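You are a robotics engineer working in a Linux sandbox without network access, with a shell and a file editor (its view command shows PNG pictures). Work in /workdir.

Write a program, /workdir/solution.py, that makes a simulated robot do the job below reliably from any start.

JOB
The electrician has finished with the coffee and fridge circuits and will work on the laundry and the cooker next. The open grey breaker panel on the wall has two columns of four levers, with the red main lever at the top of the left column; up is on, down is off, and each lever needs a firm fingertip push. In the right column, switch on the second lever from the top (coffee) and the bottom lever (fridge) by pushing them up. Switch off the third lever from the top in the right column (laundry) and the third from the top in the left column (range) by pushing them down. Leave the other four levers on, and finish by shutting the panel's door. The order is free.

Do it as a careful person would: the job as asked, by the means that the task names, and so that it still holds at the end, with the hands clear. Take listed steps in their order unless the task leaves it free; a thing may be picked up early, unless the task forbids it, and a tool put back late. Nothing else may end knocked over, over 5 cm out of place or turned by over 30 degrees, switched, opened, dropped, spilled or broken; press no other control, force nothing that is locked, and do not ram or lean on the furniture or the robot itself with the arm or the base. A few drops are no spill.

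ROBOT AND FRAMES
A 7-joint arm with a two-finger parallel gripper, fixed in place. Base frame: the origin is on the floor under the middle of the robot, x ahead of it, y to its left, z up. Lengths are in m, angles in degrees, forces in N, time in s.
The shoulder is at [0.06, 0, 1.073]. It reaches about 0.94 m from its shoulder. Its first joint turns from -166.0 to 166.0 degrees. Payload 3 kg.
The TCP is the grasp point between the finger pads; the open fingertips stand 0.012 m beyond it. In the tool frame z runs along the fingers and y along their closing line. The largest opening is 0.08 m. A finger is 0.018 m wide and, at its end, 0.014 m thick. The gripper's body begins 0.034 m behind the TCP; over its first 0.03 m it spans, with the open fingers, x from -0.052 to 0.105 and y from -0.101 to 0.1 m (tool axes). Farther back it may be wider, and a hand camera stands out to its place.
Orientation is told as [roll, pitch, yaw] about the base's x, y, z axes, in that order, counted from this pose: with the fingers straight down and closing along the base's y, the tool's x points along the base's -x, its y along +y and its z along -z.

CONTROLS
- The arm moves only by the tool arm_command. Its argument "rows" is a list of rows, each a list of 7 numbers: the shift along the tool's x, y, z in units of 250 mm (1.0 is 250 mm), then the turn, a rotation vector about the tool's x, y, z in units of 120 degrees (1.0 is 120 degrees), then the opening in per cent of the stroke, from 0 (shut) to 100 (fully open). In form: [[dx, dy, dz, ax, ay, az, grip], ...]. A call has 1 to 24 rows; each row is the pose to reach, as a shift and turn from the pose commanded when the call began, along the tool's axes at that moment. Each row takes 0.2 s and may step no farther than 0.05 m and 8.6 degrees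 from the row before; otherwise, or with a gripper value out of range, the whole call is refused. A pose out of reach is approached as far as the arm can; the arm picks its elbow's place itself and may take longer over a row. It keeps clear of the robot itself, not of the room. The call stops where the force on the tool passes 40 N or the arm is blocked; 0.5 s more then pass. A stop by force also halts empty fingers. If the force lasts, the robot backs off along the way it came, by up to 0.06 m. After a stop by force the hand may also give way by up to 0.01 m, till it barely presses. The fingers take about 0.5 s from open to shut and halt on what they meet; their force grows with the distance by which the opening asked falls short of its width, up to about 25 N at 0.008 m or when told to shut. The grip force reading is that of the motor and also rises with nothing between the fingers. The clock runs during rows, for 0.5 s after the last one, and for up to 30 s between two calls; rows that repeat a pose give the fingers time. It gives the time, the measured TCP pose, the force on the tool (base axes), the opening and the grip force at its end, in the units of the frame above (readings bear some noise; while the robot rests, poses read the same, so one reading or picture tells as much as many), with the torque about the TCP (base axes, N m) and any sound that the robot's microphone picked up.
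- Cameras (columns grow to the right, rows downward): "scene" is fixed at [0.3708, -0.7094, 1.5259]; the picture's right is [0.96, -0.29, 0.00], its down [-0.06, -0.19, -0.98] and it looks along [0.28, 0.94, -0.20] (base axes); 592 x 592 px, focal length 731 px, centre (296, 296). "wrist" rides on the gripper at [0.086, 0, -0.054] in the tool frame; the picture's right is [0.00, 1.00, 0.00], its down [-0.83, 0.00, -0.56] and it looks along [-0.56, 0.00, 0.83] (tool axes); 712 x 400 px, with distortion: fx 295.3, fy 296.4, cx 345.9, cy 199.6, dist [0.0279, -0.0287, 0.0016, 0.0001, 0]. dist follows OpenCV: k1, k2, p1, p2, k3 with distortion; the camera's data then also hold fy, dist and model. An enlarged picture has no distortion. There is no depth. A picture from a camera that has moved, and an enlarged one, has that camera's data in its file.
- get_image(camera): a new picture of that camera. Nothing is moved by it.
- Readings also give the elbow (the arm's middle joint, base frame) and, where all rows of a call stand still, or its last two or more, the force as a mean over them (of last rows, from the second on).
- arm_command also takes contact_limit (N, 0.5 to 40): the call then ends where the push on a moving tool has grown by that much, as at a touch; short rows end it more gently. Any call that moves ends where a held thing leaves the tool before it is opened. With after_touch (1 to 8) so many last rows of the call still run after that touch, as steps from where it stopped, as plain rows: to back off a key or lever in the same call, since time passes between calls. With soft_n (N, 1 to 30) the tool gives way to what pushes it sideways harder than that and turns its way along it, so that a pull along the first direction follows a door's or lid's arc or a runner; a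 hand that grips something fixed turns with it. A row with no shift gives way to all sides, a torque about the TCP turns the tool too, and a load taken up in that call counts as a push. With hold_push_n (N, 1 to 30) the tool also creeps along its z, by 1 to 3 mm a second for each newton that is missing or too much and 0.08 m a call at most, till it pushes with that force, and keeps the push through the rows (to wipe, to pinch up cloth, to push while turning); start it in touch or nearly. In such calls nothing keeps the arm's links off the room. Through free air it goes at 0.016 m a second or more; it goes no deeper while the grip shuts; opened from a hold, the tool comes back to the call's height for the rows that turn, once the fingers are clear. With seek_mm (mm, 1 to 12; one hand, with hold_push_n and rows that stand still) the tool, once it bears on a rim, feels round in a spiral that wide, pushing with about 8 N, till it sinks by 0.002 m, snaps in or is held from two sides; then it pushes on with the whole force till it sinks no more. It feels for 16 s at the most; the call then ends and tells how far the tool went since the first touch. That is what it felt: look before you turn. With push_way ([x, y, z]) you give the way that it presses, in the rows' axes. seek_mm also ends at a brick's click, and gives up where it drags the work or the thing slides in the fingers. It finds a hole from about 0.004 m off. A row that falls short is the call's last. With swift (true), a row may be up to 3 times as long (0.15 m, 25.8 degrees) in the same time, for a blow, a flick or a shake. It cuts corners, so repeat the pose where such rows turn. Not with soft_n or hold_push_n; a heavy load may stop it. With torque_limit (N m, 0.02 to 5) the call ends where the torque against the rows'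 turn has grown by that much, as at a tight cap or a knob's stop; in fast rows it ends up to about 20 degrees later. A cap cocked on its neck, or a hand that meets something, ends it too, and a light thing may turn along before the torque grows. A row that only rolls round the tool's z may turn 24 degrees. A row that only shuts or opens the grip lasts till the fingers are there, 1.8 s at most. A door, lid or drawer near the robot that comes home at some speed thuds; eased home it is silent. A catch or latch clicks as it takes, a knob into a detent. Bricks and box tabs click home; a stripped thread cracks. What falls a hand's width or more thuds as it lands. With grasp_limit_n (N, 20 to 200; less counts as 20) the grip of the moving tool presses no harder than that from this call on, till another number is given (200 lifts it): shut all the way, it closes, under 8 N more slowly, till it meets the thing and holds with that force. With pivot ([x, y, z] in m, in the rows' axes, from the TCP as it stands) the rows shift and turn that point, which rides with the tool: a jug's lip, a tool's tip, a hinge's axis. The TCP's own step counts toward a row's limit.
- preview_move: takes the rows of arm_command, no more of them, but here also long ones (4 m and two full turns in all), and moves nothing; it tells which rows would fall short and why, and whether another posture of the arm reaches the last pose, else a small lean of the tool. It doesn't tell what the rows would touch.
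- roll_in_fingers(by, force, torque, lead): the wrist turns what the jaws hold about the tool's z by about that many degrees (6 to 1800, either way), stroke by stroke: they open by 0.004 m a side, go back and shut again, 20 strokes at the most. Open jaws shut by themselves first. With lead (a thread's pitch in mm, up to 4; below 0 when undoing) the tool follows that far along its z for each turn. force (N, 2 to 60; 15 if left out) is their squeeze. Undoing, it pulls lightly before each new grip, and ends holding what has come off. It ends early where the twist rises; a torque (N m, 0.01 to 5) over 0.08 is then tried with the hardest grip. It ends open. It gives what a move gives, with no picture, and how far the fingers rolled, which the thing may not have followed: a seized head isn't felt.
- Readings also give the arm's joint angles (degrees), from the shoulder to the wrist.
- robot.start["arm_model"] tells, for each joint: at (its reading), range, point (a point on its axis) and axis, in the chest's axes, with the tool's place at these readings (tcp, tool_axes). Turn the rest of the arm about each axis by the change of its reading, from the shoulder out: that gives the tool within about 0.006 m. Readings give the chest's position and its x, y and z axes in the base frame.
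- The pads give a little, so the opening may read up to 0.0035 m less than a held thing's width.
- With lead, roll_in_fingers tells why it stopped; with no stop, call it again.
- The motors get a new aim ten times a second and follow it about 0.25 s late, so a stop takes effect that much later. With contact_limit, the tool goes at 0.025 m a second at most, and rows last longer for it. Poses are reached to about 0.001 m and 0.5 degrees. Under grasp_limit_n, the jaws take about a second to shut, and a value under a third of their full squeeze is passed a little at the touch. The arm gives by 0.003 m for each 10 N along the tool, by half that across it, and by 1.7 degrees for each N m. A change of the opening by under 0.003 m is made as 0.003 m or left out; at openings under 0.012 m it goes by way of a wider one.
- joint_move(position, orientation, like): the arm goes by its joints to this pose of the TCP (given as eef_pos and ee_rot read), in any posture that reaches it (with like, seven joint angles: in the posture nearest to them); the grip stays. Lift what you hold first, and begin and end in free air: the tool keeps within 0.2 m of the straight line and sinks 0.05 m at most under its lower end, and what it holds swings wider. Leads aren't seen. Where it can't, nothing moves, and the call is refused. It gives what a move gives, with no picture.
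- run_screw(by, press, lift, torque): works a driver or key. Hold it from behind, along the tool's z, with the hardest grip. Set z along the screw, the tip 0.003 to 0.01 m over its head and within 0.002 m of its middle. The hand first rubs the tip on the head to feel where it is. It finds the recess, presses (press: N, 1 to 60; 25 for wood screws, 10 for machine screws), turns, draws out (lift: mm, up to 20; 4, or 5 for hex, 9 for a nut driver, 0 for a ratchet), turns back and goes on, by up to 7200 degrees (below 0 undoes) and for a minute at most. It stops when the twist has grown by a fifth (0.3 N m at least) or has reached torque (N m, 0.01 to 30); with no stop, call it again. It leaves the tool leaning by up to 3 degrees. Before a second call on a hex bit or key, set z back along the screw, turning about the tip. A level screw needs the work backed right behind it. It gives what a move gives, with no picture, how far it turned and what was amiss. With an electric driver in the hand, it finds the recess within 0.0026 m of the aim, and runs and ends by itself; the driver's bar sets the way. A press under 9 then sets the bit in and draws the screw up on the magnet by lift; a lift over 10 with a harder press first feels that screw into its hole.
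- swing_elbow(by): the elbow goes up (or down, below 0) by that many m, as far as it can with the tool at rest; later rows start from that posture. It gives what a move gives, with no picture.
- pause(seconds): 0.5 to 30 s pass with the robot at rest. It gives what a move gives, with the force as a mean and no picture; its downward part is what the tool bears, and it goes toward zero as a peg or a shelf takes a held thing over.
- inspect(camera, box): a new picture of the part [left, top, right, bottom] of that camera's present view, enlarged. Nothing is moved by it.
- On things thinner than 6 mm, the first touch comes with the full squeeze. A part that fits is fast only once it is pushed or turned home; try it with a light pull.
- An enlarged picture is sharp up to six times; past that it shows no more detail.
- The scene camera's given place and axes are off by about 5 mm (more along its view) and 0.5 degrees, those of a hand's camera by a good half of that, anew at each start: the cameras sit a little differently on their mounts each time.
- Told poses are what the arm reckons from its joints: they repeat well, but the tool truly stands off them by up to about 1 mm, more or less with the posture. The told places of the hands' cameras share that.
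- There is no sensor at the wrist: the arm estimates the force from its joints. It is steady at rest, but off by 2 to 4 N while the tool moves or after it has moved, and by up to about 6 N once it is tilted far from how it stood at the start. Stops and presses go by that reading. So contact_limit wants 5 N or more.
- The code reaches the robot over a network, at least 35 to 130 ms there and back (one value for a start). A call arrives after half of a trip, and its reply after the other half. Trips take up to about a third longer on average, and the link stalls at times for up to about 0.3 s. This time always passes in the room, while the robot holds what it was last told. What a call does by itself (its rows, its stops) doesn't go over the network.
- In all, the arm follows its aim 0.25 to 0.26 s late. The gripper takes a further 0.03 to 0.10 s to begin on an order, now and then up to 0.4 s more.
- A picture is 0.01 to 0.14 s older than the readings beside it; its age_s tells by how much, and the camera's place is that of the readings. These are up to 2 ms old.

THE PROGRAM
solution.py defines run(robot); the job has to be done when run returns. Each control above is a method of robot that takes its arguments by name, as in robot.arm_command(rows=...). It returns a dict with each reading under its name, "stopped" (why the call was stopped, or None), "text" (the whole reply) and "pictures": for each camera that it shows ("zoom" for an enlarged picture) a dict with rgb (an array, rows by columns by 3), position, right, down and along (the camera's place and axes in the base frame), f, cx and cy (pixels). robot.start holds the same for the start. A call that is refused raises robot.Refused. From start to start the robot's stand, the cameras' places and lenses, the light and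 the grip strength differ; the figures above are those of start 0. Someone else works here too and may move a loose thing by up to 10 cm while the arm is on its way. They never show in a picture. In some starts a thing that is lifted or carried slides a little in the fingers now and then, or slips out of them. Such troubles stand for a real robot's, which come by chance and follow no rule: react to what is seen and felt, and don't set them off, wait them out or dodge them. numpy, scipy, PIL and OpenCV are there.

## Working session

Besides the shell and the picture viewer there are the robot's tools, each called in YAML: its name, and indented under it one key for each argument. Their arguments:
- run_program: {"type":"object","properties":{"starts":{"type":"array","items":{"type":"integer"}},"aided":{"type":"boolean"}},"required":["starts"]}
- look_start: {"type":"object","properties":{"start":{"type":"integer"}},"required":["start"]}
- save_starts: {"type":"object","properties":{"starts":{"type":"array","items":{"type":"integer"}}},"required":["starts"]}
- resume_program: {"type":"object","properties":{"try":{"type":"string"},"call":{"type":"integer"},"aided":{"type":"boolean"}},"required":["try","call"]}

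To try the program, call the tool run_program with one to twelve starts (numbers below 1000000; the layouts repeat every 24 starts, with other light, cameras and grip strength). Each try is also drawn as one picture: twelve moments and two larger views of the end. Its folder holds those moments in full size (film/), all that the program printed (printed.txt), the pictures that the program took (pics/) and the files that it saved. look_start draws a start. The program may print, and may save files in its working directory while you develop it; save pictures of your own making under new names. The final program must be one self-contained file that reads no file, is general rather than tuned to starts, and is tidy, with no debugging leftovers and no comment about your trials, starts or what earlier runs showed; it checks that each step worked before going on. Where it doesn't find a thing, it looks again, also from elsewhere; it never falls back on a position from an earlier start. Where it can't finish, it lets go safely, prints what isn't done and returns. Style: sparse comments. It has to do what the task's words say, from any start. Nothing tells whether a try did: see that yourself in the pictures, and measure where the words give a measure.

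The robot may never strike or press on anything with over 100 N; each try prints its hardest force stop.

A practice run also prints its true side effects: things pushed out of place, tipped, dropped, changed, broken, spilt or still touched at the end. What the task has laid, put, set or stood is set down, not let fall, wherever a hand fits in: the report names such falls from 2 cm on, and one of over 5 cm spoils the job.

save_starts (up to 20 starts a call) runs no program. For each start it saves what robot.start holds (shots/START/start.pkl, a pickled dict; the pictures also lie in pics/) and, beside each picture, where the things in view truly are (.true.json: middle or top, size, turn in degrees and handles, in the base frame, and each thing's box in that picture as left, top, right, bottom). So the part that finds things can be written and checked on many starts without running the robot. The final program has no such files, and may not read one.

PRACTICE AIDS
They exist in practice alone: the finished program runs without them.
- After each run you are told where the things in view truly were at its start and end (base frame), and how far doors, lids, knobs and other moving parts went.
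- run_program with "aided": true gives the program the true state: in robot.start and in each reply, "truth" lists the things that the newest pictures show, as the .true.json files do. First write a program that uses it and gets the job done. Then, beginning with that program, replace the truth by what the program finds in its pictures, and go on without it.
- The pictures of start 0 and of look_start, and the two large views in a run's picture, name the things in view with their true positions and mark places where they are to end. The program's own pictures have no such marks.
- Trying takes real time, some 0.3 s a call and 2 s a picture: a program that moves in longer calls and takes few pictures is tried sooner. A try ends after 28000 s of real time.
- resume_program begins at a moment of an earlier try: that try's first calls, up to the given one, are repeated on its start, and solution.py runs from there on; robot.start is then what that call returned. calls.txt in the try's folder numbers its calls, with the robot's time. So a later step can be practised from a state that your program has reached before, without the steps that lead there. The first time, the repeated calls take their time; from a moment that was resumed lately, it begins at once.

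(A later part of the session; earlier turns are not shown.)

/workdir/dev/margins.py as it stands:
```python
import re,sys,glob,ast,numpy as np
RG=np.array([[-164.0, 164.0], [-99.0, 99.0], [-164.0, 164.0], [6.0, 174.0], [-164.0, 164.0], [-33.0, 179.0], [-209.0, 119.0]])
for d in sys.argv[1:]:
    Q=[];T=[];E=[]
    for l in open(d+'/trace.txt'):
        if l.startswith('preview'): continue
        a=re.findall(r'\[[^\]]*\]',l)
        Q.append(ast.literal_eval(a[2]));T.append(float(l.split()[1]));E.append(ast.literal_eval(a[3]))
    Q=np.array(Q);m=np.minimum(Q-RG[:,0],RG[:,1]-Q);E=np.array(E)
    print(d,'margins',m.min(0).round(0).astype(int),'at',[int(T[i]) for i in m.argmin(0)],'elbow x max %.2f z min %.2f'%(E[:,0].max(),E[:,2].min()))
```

run_program:
  starts: [81,82,83,86,91,92,93,94,95,96,98,99]

```text
start 81: the program ran to its end; ended at 209 s after 124 calls; force stops 0; side effects: none; picture: runs/021_start81/film.png
truly, at the start (base frame, m): coffee breaker middle [0.765, -0.075, 1.378], turned to -25.0 degrees (shut -25.0, open 25.0); fridge breaker middle [0.765, -0.075, 1.178], turned to -25.0 degrees (shut -25.0, open 25.0); laundry breaker middle [0.765, -0.075, 1.292], turned to 25.0 degrees (shut -25.0, open 25.0); range breaker middle [0.766, 0.075, 1.292], turned to 25.0 degrees (shut -25.0, open 25.0); breaker panel door middle [0.594, 0.241, 1.35], turned to 120.0 degrees (shut 0.0, open 120.0)
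truly, at the end (base frame, m): breaker panel door middle [0.74, -0.002, 1.35], turned to -0.0 degrees (shut 0.0, open 120.0)
truly, parts that move: coffee breaker turns from -25 (shut) to 25 (open) degrees: -25 at the start, -25 to 25 on the way, 25 at the end; fridge breaker turns from -25 (shut) to 25 (open) degrees: -25 at the start, -25 to 25 on the way, 25 at the end; laundry breaker turns from -25 (shut) to 25 (open) degrees: 25 at the start, -25 to 25 on the way, -25 at the end; range breaker turns from -25 (shut) to 25 (open) degrees: 25 at the start, -25 to 25 on the way, -25 at the end; breaker panel door turns from 0 (shut) to 120 (open) degrees: 120 at the start, -0 to 120 on the way, -0 at the end; counter breaker turns from -25 (shut) to 25 (open) degrees: 25 at the start, 25 to 25 on the way, 25 at the end; lights breaker turns from -25 (shut) to 25 (open) degrees: 25 at the start, 25 to 25 on the way, 25 at the end; main breaker turns from -25 (shut) to 25 (open) degrees: 25 at the start, 25 to 25 on the way, 25 at the end
fit 1 0.7826 0.0017 1.3316 0.15 hits 0.86
fit 1 0.7826 0.0017 1.3316 0.15 hits 0.86
fit 3 0.7807 0.0020 1.3338 0.15 hits 0.93
push ('right', 2) True max force 27.0
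push ('right', 4) True max force 32.6
push ('right', 3) True max force 15.7
push ('left', 3) True max force 24.1
fit 4 0.7807 0.0020 1.3338 0.14 hits 0.84
levers [25, 21, -21, 24, 28, 24, -26, 24]
door 119.75
swing_door 0.115 -15 25 [48.0, -14.1, -54.1, 99.6, 0.4, 24.2, -13.0] max force 2.8
   arm_command 200.2 [0.7208, -0.1371, 1.4536] ['heard: click']
press_door True [39.5, -21.7, -43.9, 101.7, -8.2, 29.3, -7.4] max force 3.8
door 0.5
Done: coffee and fridge are on, laundry and range are off, the door is shut.

start 82: the program ran to its end; ended at 223 s after 130 calls; force stops 0; side effects: none; picture: runs/021_start82/film.png
truly, at the start (base frame, m): coffee breaker middle [0.766, 0.025, 1.378], turned to -25.0 degrees (shut -25.0, open 25.0); fridge breaker middle [0.766, 0.025, 1.178], turned to -25.0 degrees (shut -25.0, open 25.0); laundry breaker middle [0.766, 0.025, 1.292], turned to 25.0 degrees (shut -25.0, open 25.0); range breaker middle [0.766, 0.175, 1.292], turned to 25.0 degrees (shut -25.0, open 25.0); breaker panel door middle [0.594, 0.341, 1.35], turned to 120.0 degrees (shut 0.0, open 120.0); lights breaker middle [0.766, 0.025, 1.492], turned to 25.0 degrees (shut -25.0, open 25.0)
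truly, at the end (base frame, m): breaker panel door middle [0.74, 0.098, 1.35], turned to -0.0 degrees (shut 0.0, open 120.0)
truly, parts that move: coffee breaker turns from -25 (shut) to 25 (open) degrees: -25 at the start, -25 to 25 on the way, 25 at the end; fridge breaker turns from -25 (shut) to 25 (open) degrees: -25 at the start, -25 to 25 on the way, 25 at the end; laundry breaker turns from -25 (shut) to 25 (open) degrees: 25 at the start, -25 to 25 on the way, -25 at the end; range breaker turns from -25 (shut) to 25 (open) degrees: 25 at the start, -25 to 25 on the way, -25 at the end; breaker panel door turns from 0 (shut) to 120 (open) degrees: 120 at the start, -0 to 120 on the way, -0 at the end; lights breaker turns from -25 (shut) to 25 (open) degrees: 25 at the start, 25 to 25 on the way, 25 at the end; counter breaker turns from -25 (shut) to 25 (open) degrees: 25 at the start, 25 to 25 on the way, 25 at the end; main breaker turns from -25 (shut) to 25 (open) degrees: 25 at the start, 25 to 25 on the way, 25 at the end
fit 1 0.7780 0.1002 1.3354 0.33 hits 0.94
fit 1 0.7780 0.1002 1.3354 0.33 hits 0.94
fit 3 0.7834 0.0998 1.3343 -0.14 hits 0.93
push ('right', 2) True max force 32.1
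push ('right', 4) True max force 27.1
push ('right', 3) True max force 23.4
push ('left', 3) True max force 28.1
fit 4 0.7833 0.1001 1.3342 -0.15 hits 0.78
levers [17, 21, -24, 23, 24, 26, -24, 24]
door 119.75
swing_door 0.115 -15 25 [29.0, -11.8, -29.6, 103.2, -6.3, 21.7, 0.7] max force 4.3
   arm_command 213.9 [0.7222, -0.04, 1.4547] ['heard: click']
press_door True [25.7, -19.4, -24.9, 105.3, -11.4, 27.0, 3.9] max force 4.6
door 0.5
Done: coffee and fridge are on, laundry and range are off, the door is shut.

start 83: the program ran to its end; ended at 207 s after 127 calls; force stops 1, the hardest at 40 N; side effects: none; picture: runs/021_start83/film.png
truly, at the start (base frame, m): coffee breaker middle [0.765, -0.025, 1.378], turned to -25.0 degrees (shut -25.0, open 25.0); fridge breaker middle [0.765, -0.025, 1.178], turned to -25.0 degrees (shut -25.0, open 25.0); laundry breaker middle [0.765, -0.025, 1.292], turned to 25.0 degrees (shut -25.0, open 25.0); range breaker middle [0.766, 0.125, 1.292], turned to 25.0 degrees (shut -25.0, open 25.0); breaker panel door middle [0.594, 0.291, 1.35], turned to 120.0 degrees (shut 0.0, open 120.0)
truly, at the end (base frame, m): breaker panel door middle [0.74, 0.048, 1.35], turned to -0.0 degrees (shut 0.0, open 120.0)
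truly, parts that move: coffee breaker turns from -25 (shut) to 25 (open) degrees: -25 at the start, -25 to 25 on the way, 25 at the end; fridge breaker turns from -25 (shut) to 25 (open) degrees: -25 at the start, -25 to 25 on the way, 25 at the end; laundry breaker turns from -25 (shut) to 25 (open) degrees: 25 at the start, -25 to 25 on the way, -25 at the end; range breaker turns from -25 (shut) to 25 (open) degrees: 25 at the start, -25 to 25 on the way, -25 at the end; breaker panel door turns from 0 (shut) to 120 (open) degrees: 120 at the start, -0 to 120 on the way, -0 at the end; lights breaker turns from -25 (shut) to 25 (open) degrees: 25 at the start, 25 to 25 on the way, 25 at the end; counter breaker turns from -25 (shut) to 25 (open) degrees: 25 at the start, 25 to 25 on the way, 25 at the end; main breaker turns from -25 (shut) to 25 (open) degrees: 25 at the start, 25 to 25 on the way, 25 at the end
fit 1 0.7831 0.0484 1.3367 0.02 hits 0.88
fit 1 0.7832 0.0484 1.3366 0.02 hits 0.88
fit 3 0.7817 0.0500 1.3343 0.00 hits 0.89
push ('right', 2) True max force 25.8
push ('right', 4) True max force 19.3
   arm_command 112.1 [0.7491, -0.0233, 1.2916] ['stopped in row 2: the force on the tool passed its limit at 40 N (the readings are from af']
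push ('right', 3) True max force 30.5
push ('left', 3) True max force 33.5
fit 4 0.7815 0.0500 1.3342 -0.10 hits 0.84
levers [26, 25, -25, 26, 28, 26, -26, 26]
door 119.5
swing_door 0.115 -15 25 [35.1, -12.3, -39.0, 101.9, -1.2, 23.0, -7.1] max force 6.4
   arm_command 198.6 [0.7215, -0.0898, 1.453] ['heard: click']
press_door True [32.8, -20.5, -34.6, 103.8, -10.4, 28.4, -1.3] max force 6.7
door 0.25
Done: coffee and fridge are on, laundry and range are off, the door is shut.

start 86: the program ran to its end; ended at 215 s after 129 calls; force stops 1, the hardest at 40 N; side effects: none; picture: runs/021_start86/film.png
truly, at the start (base frame, m): coffee breaker middle [0.515, 0.225, 1.378], turned to -25.0 degrees (shut -25.0, open 25.0); fridge breaker middle [0.515, 0.225, 1.178], turned to -25.0 degrees (shut -25.0, open 25.0); laundry breaker middle [0.515, 0.225, 1.292], turned to 25.0 degrees (shut -25.0, open 25.0); range breaker middle [0.515, 0.375, 1.292], turned to 25.0 degrees (shut -25.0, open 25.0); breaker panel door middle [0.344, 0.542, 1.35], turned to 120.0 degrees (shut 0.0, open 120.0); lights breaker middle [0.515, 0.225, 1.492], turned to 25.0 degrees (shut -25.0, open 25.0); main breaker middle [0.515, 0.375, 1.492], turned to 25.0 degrees (shut -25.0, open 25.0); counter breaker middle [0.515, 0.375, 1.392], turned to 25.0 degrees (shut -25.0, open 25.0); pantry breaker middle [0.515, 0.375, 1.192], turned to 25.0 degrees (shut -25.0, open 25.0)
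truly, at the end (base frame, m): breaker panel door middle [0.49, 0.298, 1.35], turned to -0.0 degrees (shut 0.0, open 120.0)
truly, parts that move: coffee breaker turns from -25 (shut) to 25 (open) degrees: -25 at the start, -25 to 25 on the way, 25 at the end; fridge breaker turns from -25 (shut) to 25 (open) degrees: -25 at the start, -25 to 25 on the way, 25 at the end; laundry breaker turns from -25 (shut) to 25 (open) degrees: 25 at the start, -25 to 25 on the way, -25 at the end; range breaker turns from -25 (shut) to 25 (open) degrees: 25 at the start, -25 to 25 on the way, -25 at the end; breaker panel door turns from 0 (shut) to 120 (open) degrees: 120 at the start, -0 to 120 on the way, -0 at the end; lights breaker turns from -25 (shut) to 25 (open) degrees: 25 at the start, 25 to 25 on the way, 25 at the end; main breaker turns from -25 (shut) to 25 (open) degrees: 25 at the start, 25 to 25 on the way, 25 at the end; counter breaker turns from -25 (shut) to 25 (open) degrees: 25 at the start, 25 to 25 on the way, 25 at the end
fit 1 0.5324 0.3009 1.3347 0.54 hits 0.84
fit 1 0.5324 0.3008 1.3347 0.54 hits 0.84
fit 3 0.5311 0.3017 1.3360 0.46 hits 0.83
push ('right', 2) True max force 27.3
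push ('right', 4) True max force 29.8
   arm_command 116.2 [0.498, 0.2286, 1.2903] ['stopped in row 2: the force on the tool passed its limit at 40 N (the readings are from af']
push ('right', 3) True max force 23.7
push ('left', 3) True max force 30.5
fit 4 0.5287 0.3008 1.3343 0.40 hits 0.82
levers [23, 25, -25, 25, 28, 26, -25, 26]
door 119.5
swing_door -0.135 20 25 [19.0, -48.3, 1.2, 159.8, -73.0, 17.7, 81.5] max force 4.7
   arm_command 206.1 [0.4693, 0.1604, 1.2042] ['heard: click']
press_door True [28.0, -60.8, 0.5, 163.2, -59.3, 29.1, 68.9] max force 3.8
door 0.5
Done: coffee and fridge are on, laundry and range are off, the door is shut.

start 91: the program ran to its end; ended at 210 s after 130 calls; force stops 0; side effects: none; picture: runs/021_start91/film.png
truly, at the start (base frame, m): coffee breaker middle [0.765, 0.025, 1.378], turned to -25.0 degrees (shut -25.0, open 25.0); fridge breaker middle [0.765, 0.025, 1.178], turned to -25.0 degrees (shut -25.0, open 25.0); laundry breaker middle [0.765, 0.025, 1.292], turned to 25.0 degrees (shut -25.0, open 25.0); range breaker middle [0.765, 0.175, 1.292], turned to 25.0 degrees (shut -25.0, open 25.0); breaker panel door middle [0.594, 0.342, 1.35], turned to 120.0 degrees (shut 0.0, open 120.0); lights breaker middle [0.765, 0.025, 1.492], turned to 25.0 degrees (shut -25.0, open 25.0)
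truly, at the end (base frame, m): breaker panel door middle [0.74, 0.098, 1.35], turned to -0.0 degrees (shut 0.0, open 120.0)
truly, parts that move: coffee breaker turns from -25 (shut) to 25 (open) degrees: -25 at the start, -25 to 25 on the way, 25 at the end; fridge breaker turns from -25 (shut) to 25 (open) degrees: -25 at the start, -25 to 25 on the way, 25 at the end; laundry breaker turns from -25 (shut) to 25 (open) degrees: 25 at the start, -25 to 25 on the way, -25 at the end; range breaker turns from -25 (shut) to 25 (open) degrees: 25 at the start, -25 to 25 on the way, -25 at the end; breaker panel door turns from 0 (shut) to 120 (open) degrees: 120 at the start, -0 to 120 on the way, -0 at the end; lights breaker turns from -25 (shut) to 25 (open) degrees: 25 at the start, 25 to 25 on the way, 25 at the end; counter breaker turns from -25 (shut) to 25 (open) degrees: 25 at the start, 25 to 25 on the way, 25 at the end; main breaker turns from -25 (shut) to 25 (open) degrees: 25 at the start, 25 to 25 on the way, 25 at the end
fit 1 0.7769 0.1008 1.3345 0.34 hits 0.96
fit 1 0.7769 0.1008 1.3345 0.34 hits 0.96
fit 3 0.7803 0.1001 1.3346 0.03 hits 0.95
push ('right', 2) True max force 26.4
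push ('right', 4) True max force 23.1
push ('right', 3) True max force 30.6
push ('left', 3) True max force 30.5
fit 4 0.7803 0.1001 1.3347 0.03 hits 0.86
levers [25, 21, -24, 24, 28, 25, -24, 24]
door 119.75
swing_door 0.115 -15 25 [28.2, -12.2, -28.8, 103.5, -6.1, 22.0, 0.2] max force 3.1
   arm_command 200.7 [0.7191, -0.0406, 1.4535] ['heard: click']
press_door True [27.3, -20.1, -26.1, 105.5, -12.8, 27.5, 4.4] max force 3.3
door 0.5
Done: coffee and fridge are on, laundry and range are off, the door is shut.

start 92: the program ran to its end; ended at 216 s after 130 calls; force stops 0; side effects: none; picture: runs/021_start92/film.png
truly, at the start (base frame, m): coffee breaker middle [0.765, -0.025, 1.378], turned to -25.0 degrees (shut -25.0, open 25.0); fridge breaker middle [0.765, -0.025, 1.178], turned to -25.0 degrees (shut -25.0, open 25.0); laundry breaker middle [0.765, -0.025, 1.292], turned to 25.0 degrees (shut -25.0, open 25.0); range breaker middle [0.765, 0.125, 1.292], turned to 25.0 degrees (shut -25.0, open 25.0); breaker panel door middle [0.594, 0.292, 1.35], turned to 120.0 degrees (shut 0.0, open 120.0); main breaker middle [0.765, 0.125, 1.492], turned to 25.0 degrees (shut -25.0, open 25.0); counter breaker middle [0.765, 0.125, 1.392], turned to 25.0 degrees (shut -25.0, open 25.0); lights breaker middle [0.765, -0.025, 1.492], turned to 25.0 degrees (shut -25.0, open 25.0)
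truly, at the end (base frame, m): breaker panel door middle [0.74, 0.048, 1.35], turned to -0.0 degrees (shut 0.0, open 120.0)
truly, parts that move: coffee breaker turns from -25 (shut) to 25 (open) degrees: -25 at the start, -25 to 25 on the way, 25 at the end; fridge breaker turns from -25 (shut) to 25 (open) degrees: -25 at the start, -25 to 25 on the way, 25 at the end; laundry breaker turns from -25 (shut) to 25 (open) degrees: 25 at the start, -25 to 25 on the way, -25 at the end; range breaker turns from -25 (shut) to 25 (open) degrees: 25 at the start, -25 to 25 on the way, -25 at the end; breaker panel door turns from 0 (shut) to 120 (open) degrees: 120 at the start, -0 to 120 on the way, -0 at the end; main breaker turns from -25 (shut) to 25 (open) degrees: 25 at the start, 25 to 25 on the way, 25 at the end; counter breaker turns from -25 (shut) to 25 (open) degrees: 25 at the start, 25 to 25 on the way, 25 at the end; lights breaker turns from -25 (shut) to 25 (open) degrees: 25 at the start, 25 to 25 on the way, 25 at the end
fit 1 0.7823 0.0486 1.3315 0.10 hits 0.88
fit 1 0.7823 0.0486 1.3315 0.10 hits 0.88
fit 3 0.7825 0.0507 1.3354 0.01 hits 0.89
push ('right', 2) True max force 28.6
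push ('right', 4) True max force 32.1
push ('right', 3) True max force 26.1
push ('left', 3) True max force 28.0
fit 4 0.7822 0.0508 1.3353 -0.07 hits 0.80
levers [22, 22, -27, 24, 27, 23, -27, 24]
door 119.75
swing_door 0.115 -15 25 [33.7, -11.8, -37.8, 101.2, 0.2, 23.5, -8.3] max force 3.7
   arm_command 207.2 [0.7215, -0.0899, 1.4554] ['heard: click']
press_door True [31.3, -20.1, -33.5, 103.5, -8.7, 28.5, -2.5] max force 4.0
door 0.5
Done: coffee and fridge are on, laundry and range are off, the door is shut.

start 93: the program ran to its end; ended at 213 s after 128 calls; force stops 0; side effects: none; picture: runs/021_start93/film.png
truly, at the start (base frame, m): coffee breaker middle [0.765, -0.025, 1.378], turned to -25.0 degrees (shut -25.0, open 25.0); fridge breaker middle [0.765, -0.025, 1.178], turned to -25.0 degrees (shut -25.0, open 25.0); laundry breaker middle [0.765, -0.025, 1.292], turned to 25.0 degrees (shut -25.0, open 25.0); range breaker middle [0.765, 0.125, 1.292], turned to 25.0 degrees (shut -25.0, open 25.0); breaker panel door middle [0.594, 0.292, 1.35], turned to 120.0 degrees (shut 0.0, open 120.0)
truly, at the end (base frame, m): breaker panel door middle [0.74, 0.048, 1.35], turned to -0.0 degrees (shut 0.0, open 120.0)
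truly, parts that move: coffee breaker turns from -25 (shut) to 25 (open) degrees: -25 at the start, -25 to 25 on the way, 25 at the end; fridge breaker turns from -25 (shut) to 25 (open) degrees: -25 at the start, -25 to 25 on the way, 25 at the end; laundry breaker turns from -25 (shut) to 25 (open) degrees: 25 at the start, -25 to 25 on the way, -25 at the end; range breaker turns from -25 (shut) to 25 (open) degrees: 25 at the start, -25 to 25 on the way, -25 at the end; breaker panel door turns from 0 (shut) to 120 (open) degrees: 120 at the start, -0 to 120 on the way, -0 at the end; lights breaker turns from -25 (shut) to 25 (open) degrees: 25 at the start, 25 to 25 on the way, 25 at the end; counter breaker turns from -25 (shut) to 25 (open) degrees: 25 at the start, 25 to 25 on the way, 25 at the end; main breaker turns from -25 (shut) to 25 (open) degrees: 25 at the start, 25 to 25 on the way, 25 at the end
fit 1 0.7832 0.0434 1.3337 0.01 hits 0.88
fit 1 0.7832 0.0434 1.3337 0.01 hits 0.88
fit 3 0.7802 0.0490 1.3339 0.04 hits 0.89
push ('right', 2) True max force 27.4
push ('right', 4) True max force 29.5
push ('right', 3) True max force 31.4
push ('left', 3) True max force 27.1
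fit 4 0.7802 0.0491 1.3338 -0.04 hits 0.82
levers [26, 22, -22, 26, 27, 25, -27, 25]
door 119.5
swing_door 0.115 -15 25 [34.6, -12.4, -38.6, 102.0, -1.0, 23.1, -7.2] max force 4.8
   arm_command 204.1 [0.7191, -0.0905, 1.4534] ['heard: click']
press_door True [32.4, -20.8, -34.3, 104.0, -10.4, 28.5, -1.3] max force 3.7
door 0.5
Done: coffee and fridge are on, laundry and range are off, the door is shut.

start 94: the program ran to its end; ended at 217 s after 129 calls; force stops 0; side effects: none; picture: runs/021_start94/film.png
truly, at the start (base frame, m): coffee breaker middle [0.765, -0.025, 1.378], turned to -25.0 degrees (shut -25.0, open 25.0); fridge breaker middle [0.765, -0.025, 1.178], turned to -25.0 degrees (shut -25.0, open 25.0); laundry breaker middle [0.765, -0.025, 1.292], turned to 25.0 degrees (shut -25.0, open 25.0); range breaker middle [0.765, 0.125, 1.292], turned to 25.0 degrees (shut -25.0, open 25.0); breaker panel door middle [0.594, 0.292, 1.35], turned to 120.0 degrees (shut 0.0, open 120.0); lights breaker middle [0.765, -0.025, 1.492], turned to 25.0 degrees (shut -25.0, open 25.0); main breaker middle [0.765, 0.125, 1.492], turned to 25.0 degrees (shut -25.0, open 25.0)
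truly, at the end (base frame, m): breaker panel door middle [0.74, 0.048, 1.35], turned to -0.0 degrees (shut 0.0, open 120.0)
truly, parts that move: coffee breaker turns from -25 (shut) to 25 (open) degrees: -25 at the start, -25 to 25 on the way, 25 at the end; fridge breaker turns from -25 (shut) to 25 (open) degrees: -25 at the start, -25 to 25 on the way, 25 at the end; laundry breaker turns from -25 (shut) to 25 (open) degrees: 25 at the start, -25 to 25 on the way, -25 at the end; range breaker turns from -25 (shut) to 25 (open) degrees: 25 at the start, -25 to 25 on the way, -25 at the end; breaker panel door turns from 0 (shut) to 120 (open) degrees: 120 at the start, -0 to 120 on the way, -0 at the end; lights breaker turns from -25 (shut) to 25 (open) degrees: 25 at the start, 25 to 25 on the way, 25 at the end; main breaker turns from -25 (shut) to 25 (open) degrees: 25 at the start, 25 to 25 on the way, 25 at the end; counter breaker turns from -25 (shut) to 25 (open) degrees: 25 at the start, 25 to 25 on the way, 25 at the end
fit 1 0.7761 0.0524 1.3323 0.14 hits 0.96
fit 1 0.7761 0.0524 1.3323 0.14 hits 0.96
fit 3 0.7801 0.0512 1.3343 0.13 hits 0.94
push ('right', 2) True max force 28.0
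push ('right', 4) True max force 26.4
push ('right', 3) True max force 20.4
push ('left', 3) True max force 31.4
fit 4 0.7798 0.0510 1.3342 0.09 hits 0.87
levers [21, 21, -21, 25, 27, 25, -25, 24]
door 119.5
swing_door 0.115 -15 25 [36.0, -12.8, -39.7, 102.0, -1.8, 23.0, -7.0] max force 2.4
   arm_command 207.5 [0.7195, -0.0895, 1.4544] ['heard: click']
press_door True [33.4, -21.1, -35.0, 104.1, -11.1, 28.3, -1.0] max force 3.0
door 0.5
Done: coffee and fridge are on, laundry and range are off, the door is shut.

start 95: the program ran to its end; ended at 210 s after 127 calls; force stops 0; side effects: none; picture: runs/021_start95/film.png
truly, at the start (base frame, m): coffee breaker middle [0.765, -0.025, 1.378], turned to -25.0 degrees (shut -25.0, open 25.0); fridge breaker middle [0.765, -0.025, 1.178], turned to -25.0 degrees (shut -25.0, open 25.0); laundry breaker middle [0.765, -0.025, 1.292], turned to 25.0 degrees (shut -25.0, open 25.0); range breaker middle [0.766, 0.125, 1.292], turned to 25.0 degrees (shut -25.0, open 25.0); breaker panel door middle [0.594, 0.291, 1.35], turned to 120.0 degrees (shut 0.0, open 120.0)
truly, at the end (base frame, m): breaker panel door middle [0.74, 0.048, 1.35], turned to -0.0 degrees (shut 0.0, open 120.0)
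truly, parts that move: coffee breaker turns from -25 (shut) to 25 (open) degrees: -25 at the start, -25 to 25 on the way, 25 at the end; fridge breaker turns from -25 (shut) to 25 (open) degrees: -25 at the start, -25 to 25 on the way, 25 at the end; laundry breaker turns from -25 (shut) to 25 (open) degrees: 25 at the start, -25 to 25 on the way, -25 at the end; range breaker turns from -25 (shut) to 25 (open) degrees: 25 at the start, -25 to 25 on the way, -25 at the end; breaker panel door turns from 0 (shut) to 120 (open) degrees: 120 at the start, -0 to 120 on the way, -0 at the end; lights breaker turns from -25 (shut) to 25 (open) degrees: 25 at the start, 25 to 25 on the way, 25 at the end; counter breaker turns from -25 (shut) to 25 (open) degrees: 25 at the start, 25 to 25 on the way, 25 at the end; main breaker turns from -25 (shut) to 25 (open) degrees: 25 at the start, 25 to 25 on the way, 25 at the end
fit 1 0.7802 0.0443 1.3379 -0.08 hits 0.95
fit 1 0.7802 0.0443 1.3378 -0.09 hits 0.95
fit 3 0.7810 0.0483 1.3346 -0.07 hits 0.93
push ('right', 2) True max force 29.7
push ('right', 4) True max force 30.3
push ('right', 3) True max force 19.7
push ('left', 3) True max force 22.5
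fit 4 0.7809 0.0484 1.3345 -0.09 hits 0.85
levers [21, 22, -22, 24, 27, 25, -26, 25]
door 119.5
swing_door 0.115 -15 25 [35.7, -12.5, -39.7, 101.7, -1.6, 23.3, -7.2] max force 2.9
   arm_command 200.6 [0.7204, -0.0912, 1.4544] ['heard: click']
press_door True [33.0, -20.8, -34.9, 103.7, -10.6, 28.6, -1.4] max force 2.7
door 0.5
Done: coffee and fridge are on, laundry and range are off, the door is shut.

start 96: the program ran to its end; ended at 211 s after 130 calls; force stops 0; side effects: none; picture: runs/021_start96/film.png
truly, at the start (base frame, m): coffee breaker middle [0.765, -0.075, 1.378], turned to -25.0 degrees (shut -25.0, open 25.0); fridge breaker middle [0.765, -0.075, 1.178], turned to -25.0 degrees (shut -25.0, open 25.0); laundry breaker middle [0.765, -0.075, 1.292], turned to 25.0 degrees (shut -25.0, open 25.0); range breaker middle [0.765, 0.075, 1.292], turned to 25.0 degrees (shut -25.0, open 25.0); breaker panel door middle [0.594, 0.242, 1.35], turned to 120.0 degrees (shut 0.0, open 120.0); lights breaker middle [0.765, -0.075, 1.492], turned to 25.0 degrees (shut -25.0, open 25.0)
truly, at the end (base frame, m): breaker panel door middle [0.74, -0.002, 1.35], turned to -0.0 degrees (shut 0.0, open 120.0)
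truly, parts that move: coffee breaker turns from -25 (shut) to 25 (open) degrees: -25 at the start, -25 to 25 on the way, 25 at the end; fridge breaker turns from -25 (shut) to 25 (open) degrees: -25 at the start, -25 to 25 on the way, 25 at the end; laundry breaker turns from -25 (shut) to 25 (open) degrees: 25 at the start, -25 to 25 on the way, -25 at the end; range breaker turns from -25 (shut) to 25 (open) degrees: 25 at the start, -25 to 25 on the way, -25 at the end; breaker panel door turns from 0 (shut) to 120 (open) degrees: 120 at the start, -0 to 120 on the way, -0 at the end; lights breaker turns from -25 (shut) to 25 (open) degrees: 25 at the start, 25 to 25 on the way, 25 at the end; counter breaker turns from -25 (shut) to 25 (open) degrees: 25 at the start, 25 to 25 on the way, 25 at the end; main breaker turns from -25 (shut) to 25 (open) degrees: 25 at the start, 25 to 25 on the way, 25 at the end
fit 1 0.7794 0.0024 1.3300 0.12 hits 0.81
fit 1 0.7794 0.0024 1.3300 0.12 hits 0.81
fit 3 0.7792 -0.0012 1.3334 0.01 hits 0.78
push ('right', 2) True max force 28.2
push ('right', 4) True max force 27.1
push ('right', 3) True max force 29.8
push ('left', 3) True max force 30.2
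fit 4 0.7797 -0.0010 1.3336 -0.02 hits 0.75
levers [26, 25, -21, 26, 29, 25, -21, 27]
door 119.75
swing_door 0.115 -15 25 [47.9, -14.5, -54.1, 100.0, -1.0, 24.1, -11.8] max force 2.6
   arm_command 202.3 [0.7193, -0.1415, 1.454] ['heard: click']
press_door True [39.3, -22.1, -43.9, 101.9, -9.2, 29.4, -6.5] max force 1.4
door 0.5
Done: coffee and fridge are on, laundry and range are off, the door is shut.

start 98: the program ran to its end; ended at 209 s after 128 calls; force stops 0; side effects: none; picture: runs/021_start98/film.png
truly, at the start (base frame, m): coffee breaker middle [0.765, -0.025, 1.378], turned to -25.0 degrees (shut -25.0, open 25.0); fridge breaker middle [0.765, -0.025, 1.178], turned to -25.0 degrees (shut -25.0, open 25.0); laundry breaker middle [0.765, -0.025, 1.292], turned to 25.0 degrees (shut -25.0, open 25.0); range breaker middle [0.765, 0.125, 1.292], turned to 25.0 degrees (shut -25.0, open 25.0); breaker panel door middle [0.594, 0.292, 1.35], turned to 120.0 degrees (shut 0.0, open 120.0)
truly, at the end (base frame, m): breaker panel door middle [0.74, 0.048, 1.35], turned to -0.0 degrees (shut 0.0, open 120.0)
truly, parts that move: coffee breaker turns from -25 (shut) to 25 (open) degrees: -25 at the start, -25 to 25 on the way, 25 at the end; fridge breaker turns from -25 (shut) to 25 (open) degrees: -25 at the start, -25 to 25 on the way, 25 at the end; laundry breaker turns from -25 (shut) to 25 (open) degrees: 25 at the start, -25 to 25 on the way, -25 at the end; range breaker turns from -25 (shut) to 25 (open) degrees: 25 at the start, -25 to 25 on the way, -25 at the end; breaker panel door turns from 0 (shut) to 120 (open) degrees: 120 at the start, -0 to 120 on the way, -0 at the end; lights breaker turns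 from -25 (shut) to 25 (open) degrees: 25 at the start, 25 to 25 on the way, 25 at the end; counter breaker turns from -25 (shut) to 25 (open) degrees: 25 at the start, 25 to 25 on the way, 25 at the end; main breaker turns from -25 (shut) to 25 (open) degrees: 25 at the start, 25 to 25 on the way, 25 at the end
fit 1 0.7859 0.0528 1.3350 0.27 hits 0.96
fit 1 0.7858 0.0528 1.3350 0.27 hits 0.96
fit 3 0.7795 0.0503 1.3346 0.01 hits 0.95
push ('right', 2) True max force 28.8
push ('right', 4) True max force 31.8
push ('right', 3) True max force 23.5
push ('left', 3) True max force 21.7
fit 4 0.7800 0.0502 1.3348 0.07 hits 0.86
levers [28, 26, -21, 27, 28, 26, -23, 27]
door 119.75
swing_door 0.115 -15 25 [34.7, -12.4, -38.6, 101.7, -0.3, 23.4, -8.2] max force 5.5
   arm_command 199.9 [0.7199, -0.0899, 1.4546] ['heard: click']
press_door True [32.3, -20.6, -34.2, 103.7, -9.4, 28.7, -2.4] max force 4.9
door 0.25
Done: coffee and fridge are on, laundry and range are off, the door is shut.

start 99: the program ran to its end; ended at 214 s after 130 calls; force stops 0; side effects: none; picture: runs/021_start99/film.png
truly, at the start (base frame, m): coffee breaker middle [0.765, -0.075, 1.378], turned to -25.0 degrees (shut -25.0, open 25.0); fridge breaker middle [0.765, -0.075, 1.178], turned to -25.0 degrees (shut -25.0, open 25.0); laundry breaker middle [0.765, -0.075, 1.292], turned to 25.0 degrees (shut -25.0, open 25.0); range breaker middle [0.765, 0.075, 1.292], turned to 25.0 degrees (shut -25.0, open 25.0); breaker panel door middle [0.594, 0.242, 1.35], turned to 120.0 degrees (shut 0.0, open 120.0)
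truly, at the end (base frame, m): breaker panel door middle [0.74, -0.002, 1.35], turned to -0.0 degrees (shut 0.0, open 120.0)
truly, parts that move: coffee breaker turns from -25 (shut) to 25 (open) degrees: -25 at the start, -25 to 25 on the way, 25 at the end; fridge breaker turns from -25 (shut) to 25 (open) degrees: -25 at the start, -25 to 25 on the way, 25 at the end; laundry breaker turns from -25 (shut) to 25 (open) degrees: 25 at the start, -25 to 25 on the way, -25 at the end; range breaker turns from -25 (shut) to 25 (open) degrees: 25 at the start, -25 to 25 on the way, -25 at the end; breaker panel door turns from 0 (shut) to 120 (open) degrees: 120 at the start, -0 to 120 on the way, -0 at the end; lights breaker turns from -25 (shut) to 25 (open) degrees: 25 at the start, 25 to 25 on the way, 25 at the end; counter breaker turns from -25 (shut) to 25 (open) degrees: 25 at the start, 25 to 25 on the way, 25 at the end; main breaker turns from -25 (shut) to 25 (open) degrees: 25 at the start, 25 to 25 on the way, 25 at the end
fit 1 0.7760 0.0025 1.3355 0.11 hits 0.96
fit 1 0.7760 0.0025 1.3355 0.11 hits 0.96
fit 3 0.7797 0.0012 1.3340 0.16 hits 0.92
push ('right', 2) True max force 31.6
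push ('right', 4) True max force 30.3
push ('right', 3) True max force 29.0
push ('left', 3) True max force 24.1
fit 4 0.7797 0.0012 1.3340 0.13 hits 0.87
levers [23, 21, -23, 25, 30, 26, -25, 25]
door 119.5
swing_door 0.115 -15 25 [46.1, -13.4, -52.7, 99.2, 0.5, 25.1, -12.7] max force 3.6
   arm_command 205.3 [0.7207, -0.1382, 1.4542] ['heard: click']
press_door True [38.3, -21.1, -43.1, 101.1, -8.1, 30.2, -7.2] max force 2.7
door 0.5
Done: coffee and fridge are on, laundry and range are off, the door is shut.
```

```bash
cd /workdir && for s in 83 86; do echo == $s; grep -v preview runs/021_start$s/trace.txt | grep -B9 -A2 "passed its limit" | cut -c1-330; done; python dev/margins.py runs/021_start*
```

```text
== 83
arm_command 101.9 [0.7517, -0.0233, 1.3087] [-3.4, -2.8, 23.5] [-3.9, 2.0, -5.6, 105.7, -75.2, -1.7, 74.9] [0.152, -0.0141, 1.3859] []
arm_command 103.0 [0.7511, -0.0233, 1.3071] [-4.1, -3.0, 25.2] [-3.8, 2.1, -5.8, 105.5, -77.4, -1.8, 76.9] [0.1532, -0.0152, 1.386] []
arm_command 104.2 [0.7508, -0.0233, 1.3066] [-4.7, -2.4, 27.2] [-3.7, 2.1, -6.0, 105.2, -79.1, -1.9, 78.7] [0.1532, -0.0152, 1.386] []
arm_command 105.4 [0.75, -0.0231, 1.3052] [-7.2, -3.8, 28.5] [-3.6, 2.1, -6.1, 105.1, -80.8, -1.8, 80.5] [0.1532, -0.0152, 1.386] []
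arm_command 106.5 [0.749, -0.0233, 1.3026] [-7.2, -4.2, 27.8] [-3.6, 2.1, -6.3, 105.1, -82.6, -1.9, 82.3] [0.1532, -0.0152, 1.386] []
arm_command 107.7 [0.7488, -0.0233, 1.3002] [-7.9, -3.3, 29.3] [-3.5, 2.2, -6.4, 105.0, -84.2, -1.9, 83.9] [0.1532, -0.0152, 1.386] []
arm_command 108.9 [0.7484, -0.0233, 1.2969] [-8.4, -2.6, 28.7] [-3.5, 2.3, -6.5, 104.8, -86.3, -2.0, 86.1] [0.1539, -0.015, 1.3852] []
arm_command 110.0 [0.7485, -0.0234, 1.2944] [-8.1, -2.3, 28.4] [-3.4, 2.5, -6.6, 104.6, -88.3, -2.1, 88.2] [0.1551, -0.015, 1.385] []
arm_command 111.2 [0.7489, -0.0233, 1.2922] [-6.9, -2.4, 27.8] [-3.4, 2.7, -6.6, 104.3, -89.9, -2.1, 89.8] [0.1562, -0.015, 1.3851] []
arm_command 112.1 [0.7491, -0.0233, 1.2916] [-4.9, -1.7, 5.6] [-3.4, 2.7, -6.7, 104.1, -91.8, -2.1, 91.7] [0.1562, -0.015, 1.3851] ['stops so far: 1, the hardest at 40 N', 'stopped in row 2: the force on the tool passed its limit at 40 N (the readings are from after the stop); the commanded pose is now the measured one']
arm_command 113.1 [0.7514, -0.0234, 1.2959] [-5.3, -1.2, 4.2] [-3.5, 2.4, -6.2, 105.9, -79.2, -1.8, 79.1] [0.154, -0.0149, 1.385] ['stops so far: 1, the hardest at 40 N']
arm_command 115.5 [0.6909, -0.0232, 1.2957] [-4.4, -2.4, 3.8] [-4.1, -7.6, -6.5, 115.4, -90.5, -2.2, 89.1] [0.0991, -0.012, 1.397] ['stops so far: 1, the hardest at 40 N']
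== 86
arm_command 105.9 [0.5015, 0.2286, 1.3095] [-1.3, 1.4, 19.6] [2.8, -37.7, 23.2, 138.7, -62.1, 25.2, 83.2] [-0.074, 0.0258, 1.369] []
arm_command 107.0 [0.5005, 0.2285, 1.3077] [-3.7, 0.0, 20.6] [2.7, -37.8, 23.3, 138.9, -62.3, 25.1, 83.5] [-0.075, 0.0261, 1.369] []
arm_command 108.2 [0.5, 0.2285, 1.3065] [-4.2, -0.2, 23.3] [2.5, -38.0, 23.5, 139.2, -62.7, 24.9, 84.1] [-0.076, 0.027, 1.3691] []
arm_command 109.4 [0.4989, 0.2284, 1.3041] [-5.3, -0.9, 22.2] [2.4, -38.1, 23.7, 139.5, -62.9, 24.8, 84.4] [-0.077, 0.027, 1.3681] []
arm_command 110.6 [0.4981, 0.2286, 1.3009] [-7.8, 0.2, 21.9] [2.3, -38.3, 23.8, 139.9, -63.2, 24.6, 85.0] [-0.0782, 0.0279, 1.368] []
arm_command 111.8 [0.4978, 0.2286, 1.2984] [-8.8, -1.8, 21.1] [2.1, -38.3, 24.0, 140.1, -63.4, 24.5, 85.4] [-0.078, 0.029, 1.368] []
arm_command 113.0 [0.4975, 0.2283, 1.2959] [-6.8, 1.1, 21.2] [1.9, -38.4, 24.2, 140.5, -63.7, 24.2, 85.9] [-0.078, 0.0291, 1.367] []
arm_command 114.1 [0.4978, 0.2285, 1.2933] [-3.7, 0.8, 21.3] [1.5, -38.4, 24.5, 140.7, -64.2, 23.9, 86.7] [-0.0782, 0.0311, 1.3671] []
arm_command 115.3 [0.4982, 0.2287, 1.2912] [-3.1, 0.8, 21.8] [1.3, -38.4, 24.7, 140.8, -64.5, 23.8, 87.1] [-0.0782, 0.0311, 1.3671] []
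arm_command 116.2 [0.498, 0.2286, 1.2903] [-2.0, 1.7, 3.3] [1.1, -38.6, 24.8, 141.0, -64.8, 23.6, 87.5] [-0.079, 0.032, 1.3672] ['stops so far: 1, the hardest at 40 N', 'stopped in row 2: the force on the tool passed its limit at 40 N (the readings are from after the stop); the commanded pose is now the measured one']
arm_command 117.2 [0.5006, 0.2285, 1.295] [-3.1, 1.3, 1.1] [2.5, -37.7, 23.7, 140.0, -62.4, 24.7, 84.5] [-0.0749, 0.0271, 1.369] ['stops so far: 1, the hardest at 40 N']
arm_command 119.4 [0.4414, 0.2276, 1.2953] [-1.6, 2.0, 1.2] [9.8, -47.6, 22.2, 147.0, -56.0, 29.3, 80.2] [-0.1239, -0.0001, 1.3433] ['stops so far: 1, the hardest at 40 N']
runs/021_start81 margins [ 24  37  31  33 114  16  55] at [112, 5, 112, 11, 11, 58, 178] elbow x max 0.20 z min 1.29
runs/021_start82 margins [107  38  77  35  62  22  15] at [222, 5, 191, 5, 61, 159, 61] elbow x max 0.19 z min 1.30
runs/021_start83 margins [35 30 45 36 52 21  8] at [141, 154, 141, 6, 58, 141, 58] elbow x max 0.20 z min 1.23
runs/021_start86 margins [101   7  62   6  87  44  22] at [160, 215, 184, 195, 206, 147, 66] elbow x max -0.00 z min 1.14
runs/021_start91 margins [106  38  79  35  60  21  14] at [209, 5, 179, 5, 57, 148, 57] elbow x max 0.19 z min 1.30
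runs/021_start92 margins [35 30 45 35 53 21  9] at [149, 163, 149, 5, 59, 149, 59] elbow x max 0.20 z min 1.23
runs/021_start93 margins [36 29 45 35 49 20  5] at [146, 161, 146, 5, 56, 146, 56] elbow x max 0.19 z min 1.22
runs/021_start94 margins [35 30 44 35 51 20  7] at [148, 162, 148, 11, 59, 148, 59] elbow x max 0.19 z min 1.23
runs/021_start95 margins [36 30 46 35 52 21  8] at [142, 155, 142, 6, 58, 142, 58] elbow x max 0.19 z min 1.23
runs/021_start96 margins [26 38 34 32 69 16 55] at [114, 5, 114, 10, 149, 58, 180] elbow x max 0.20 z min 1.29
runs/021_start98 margins [36 30 46 36 52 21  8] at [142, 155, 142, 5, 55, 142, 55] elbow x max 0.19 z min 1.23
runs/021_start99 margins [27 37 34 32 75 16 56] at [118, 7, 118, 13, 152, 61, 183] elbow x max 0.20 z min 1.29
```

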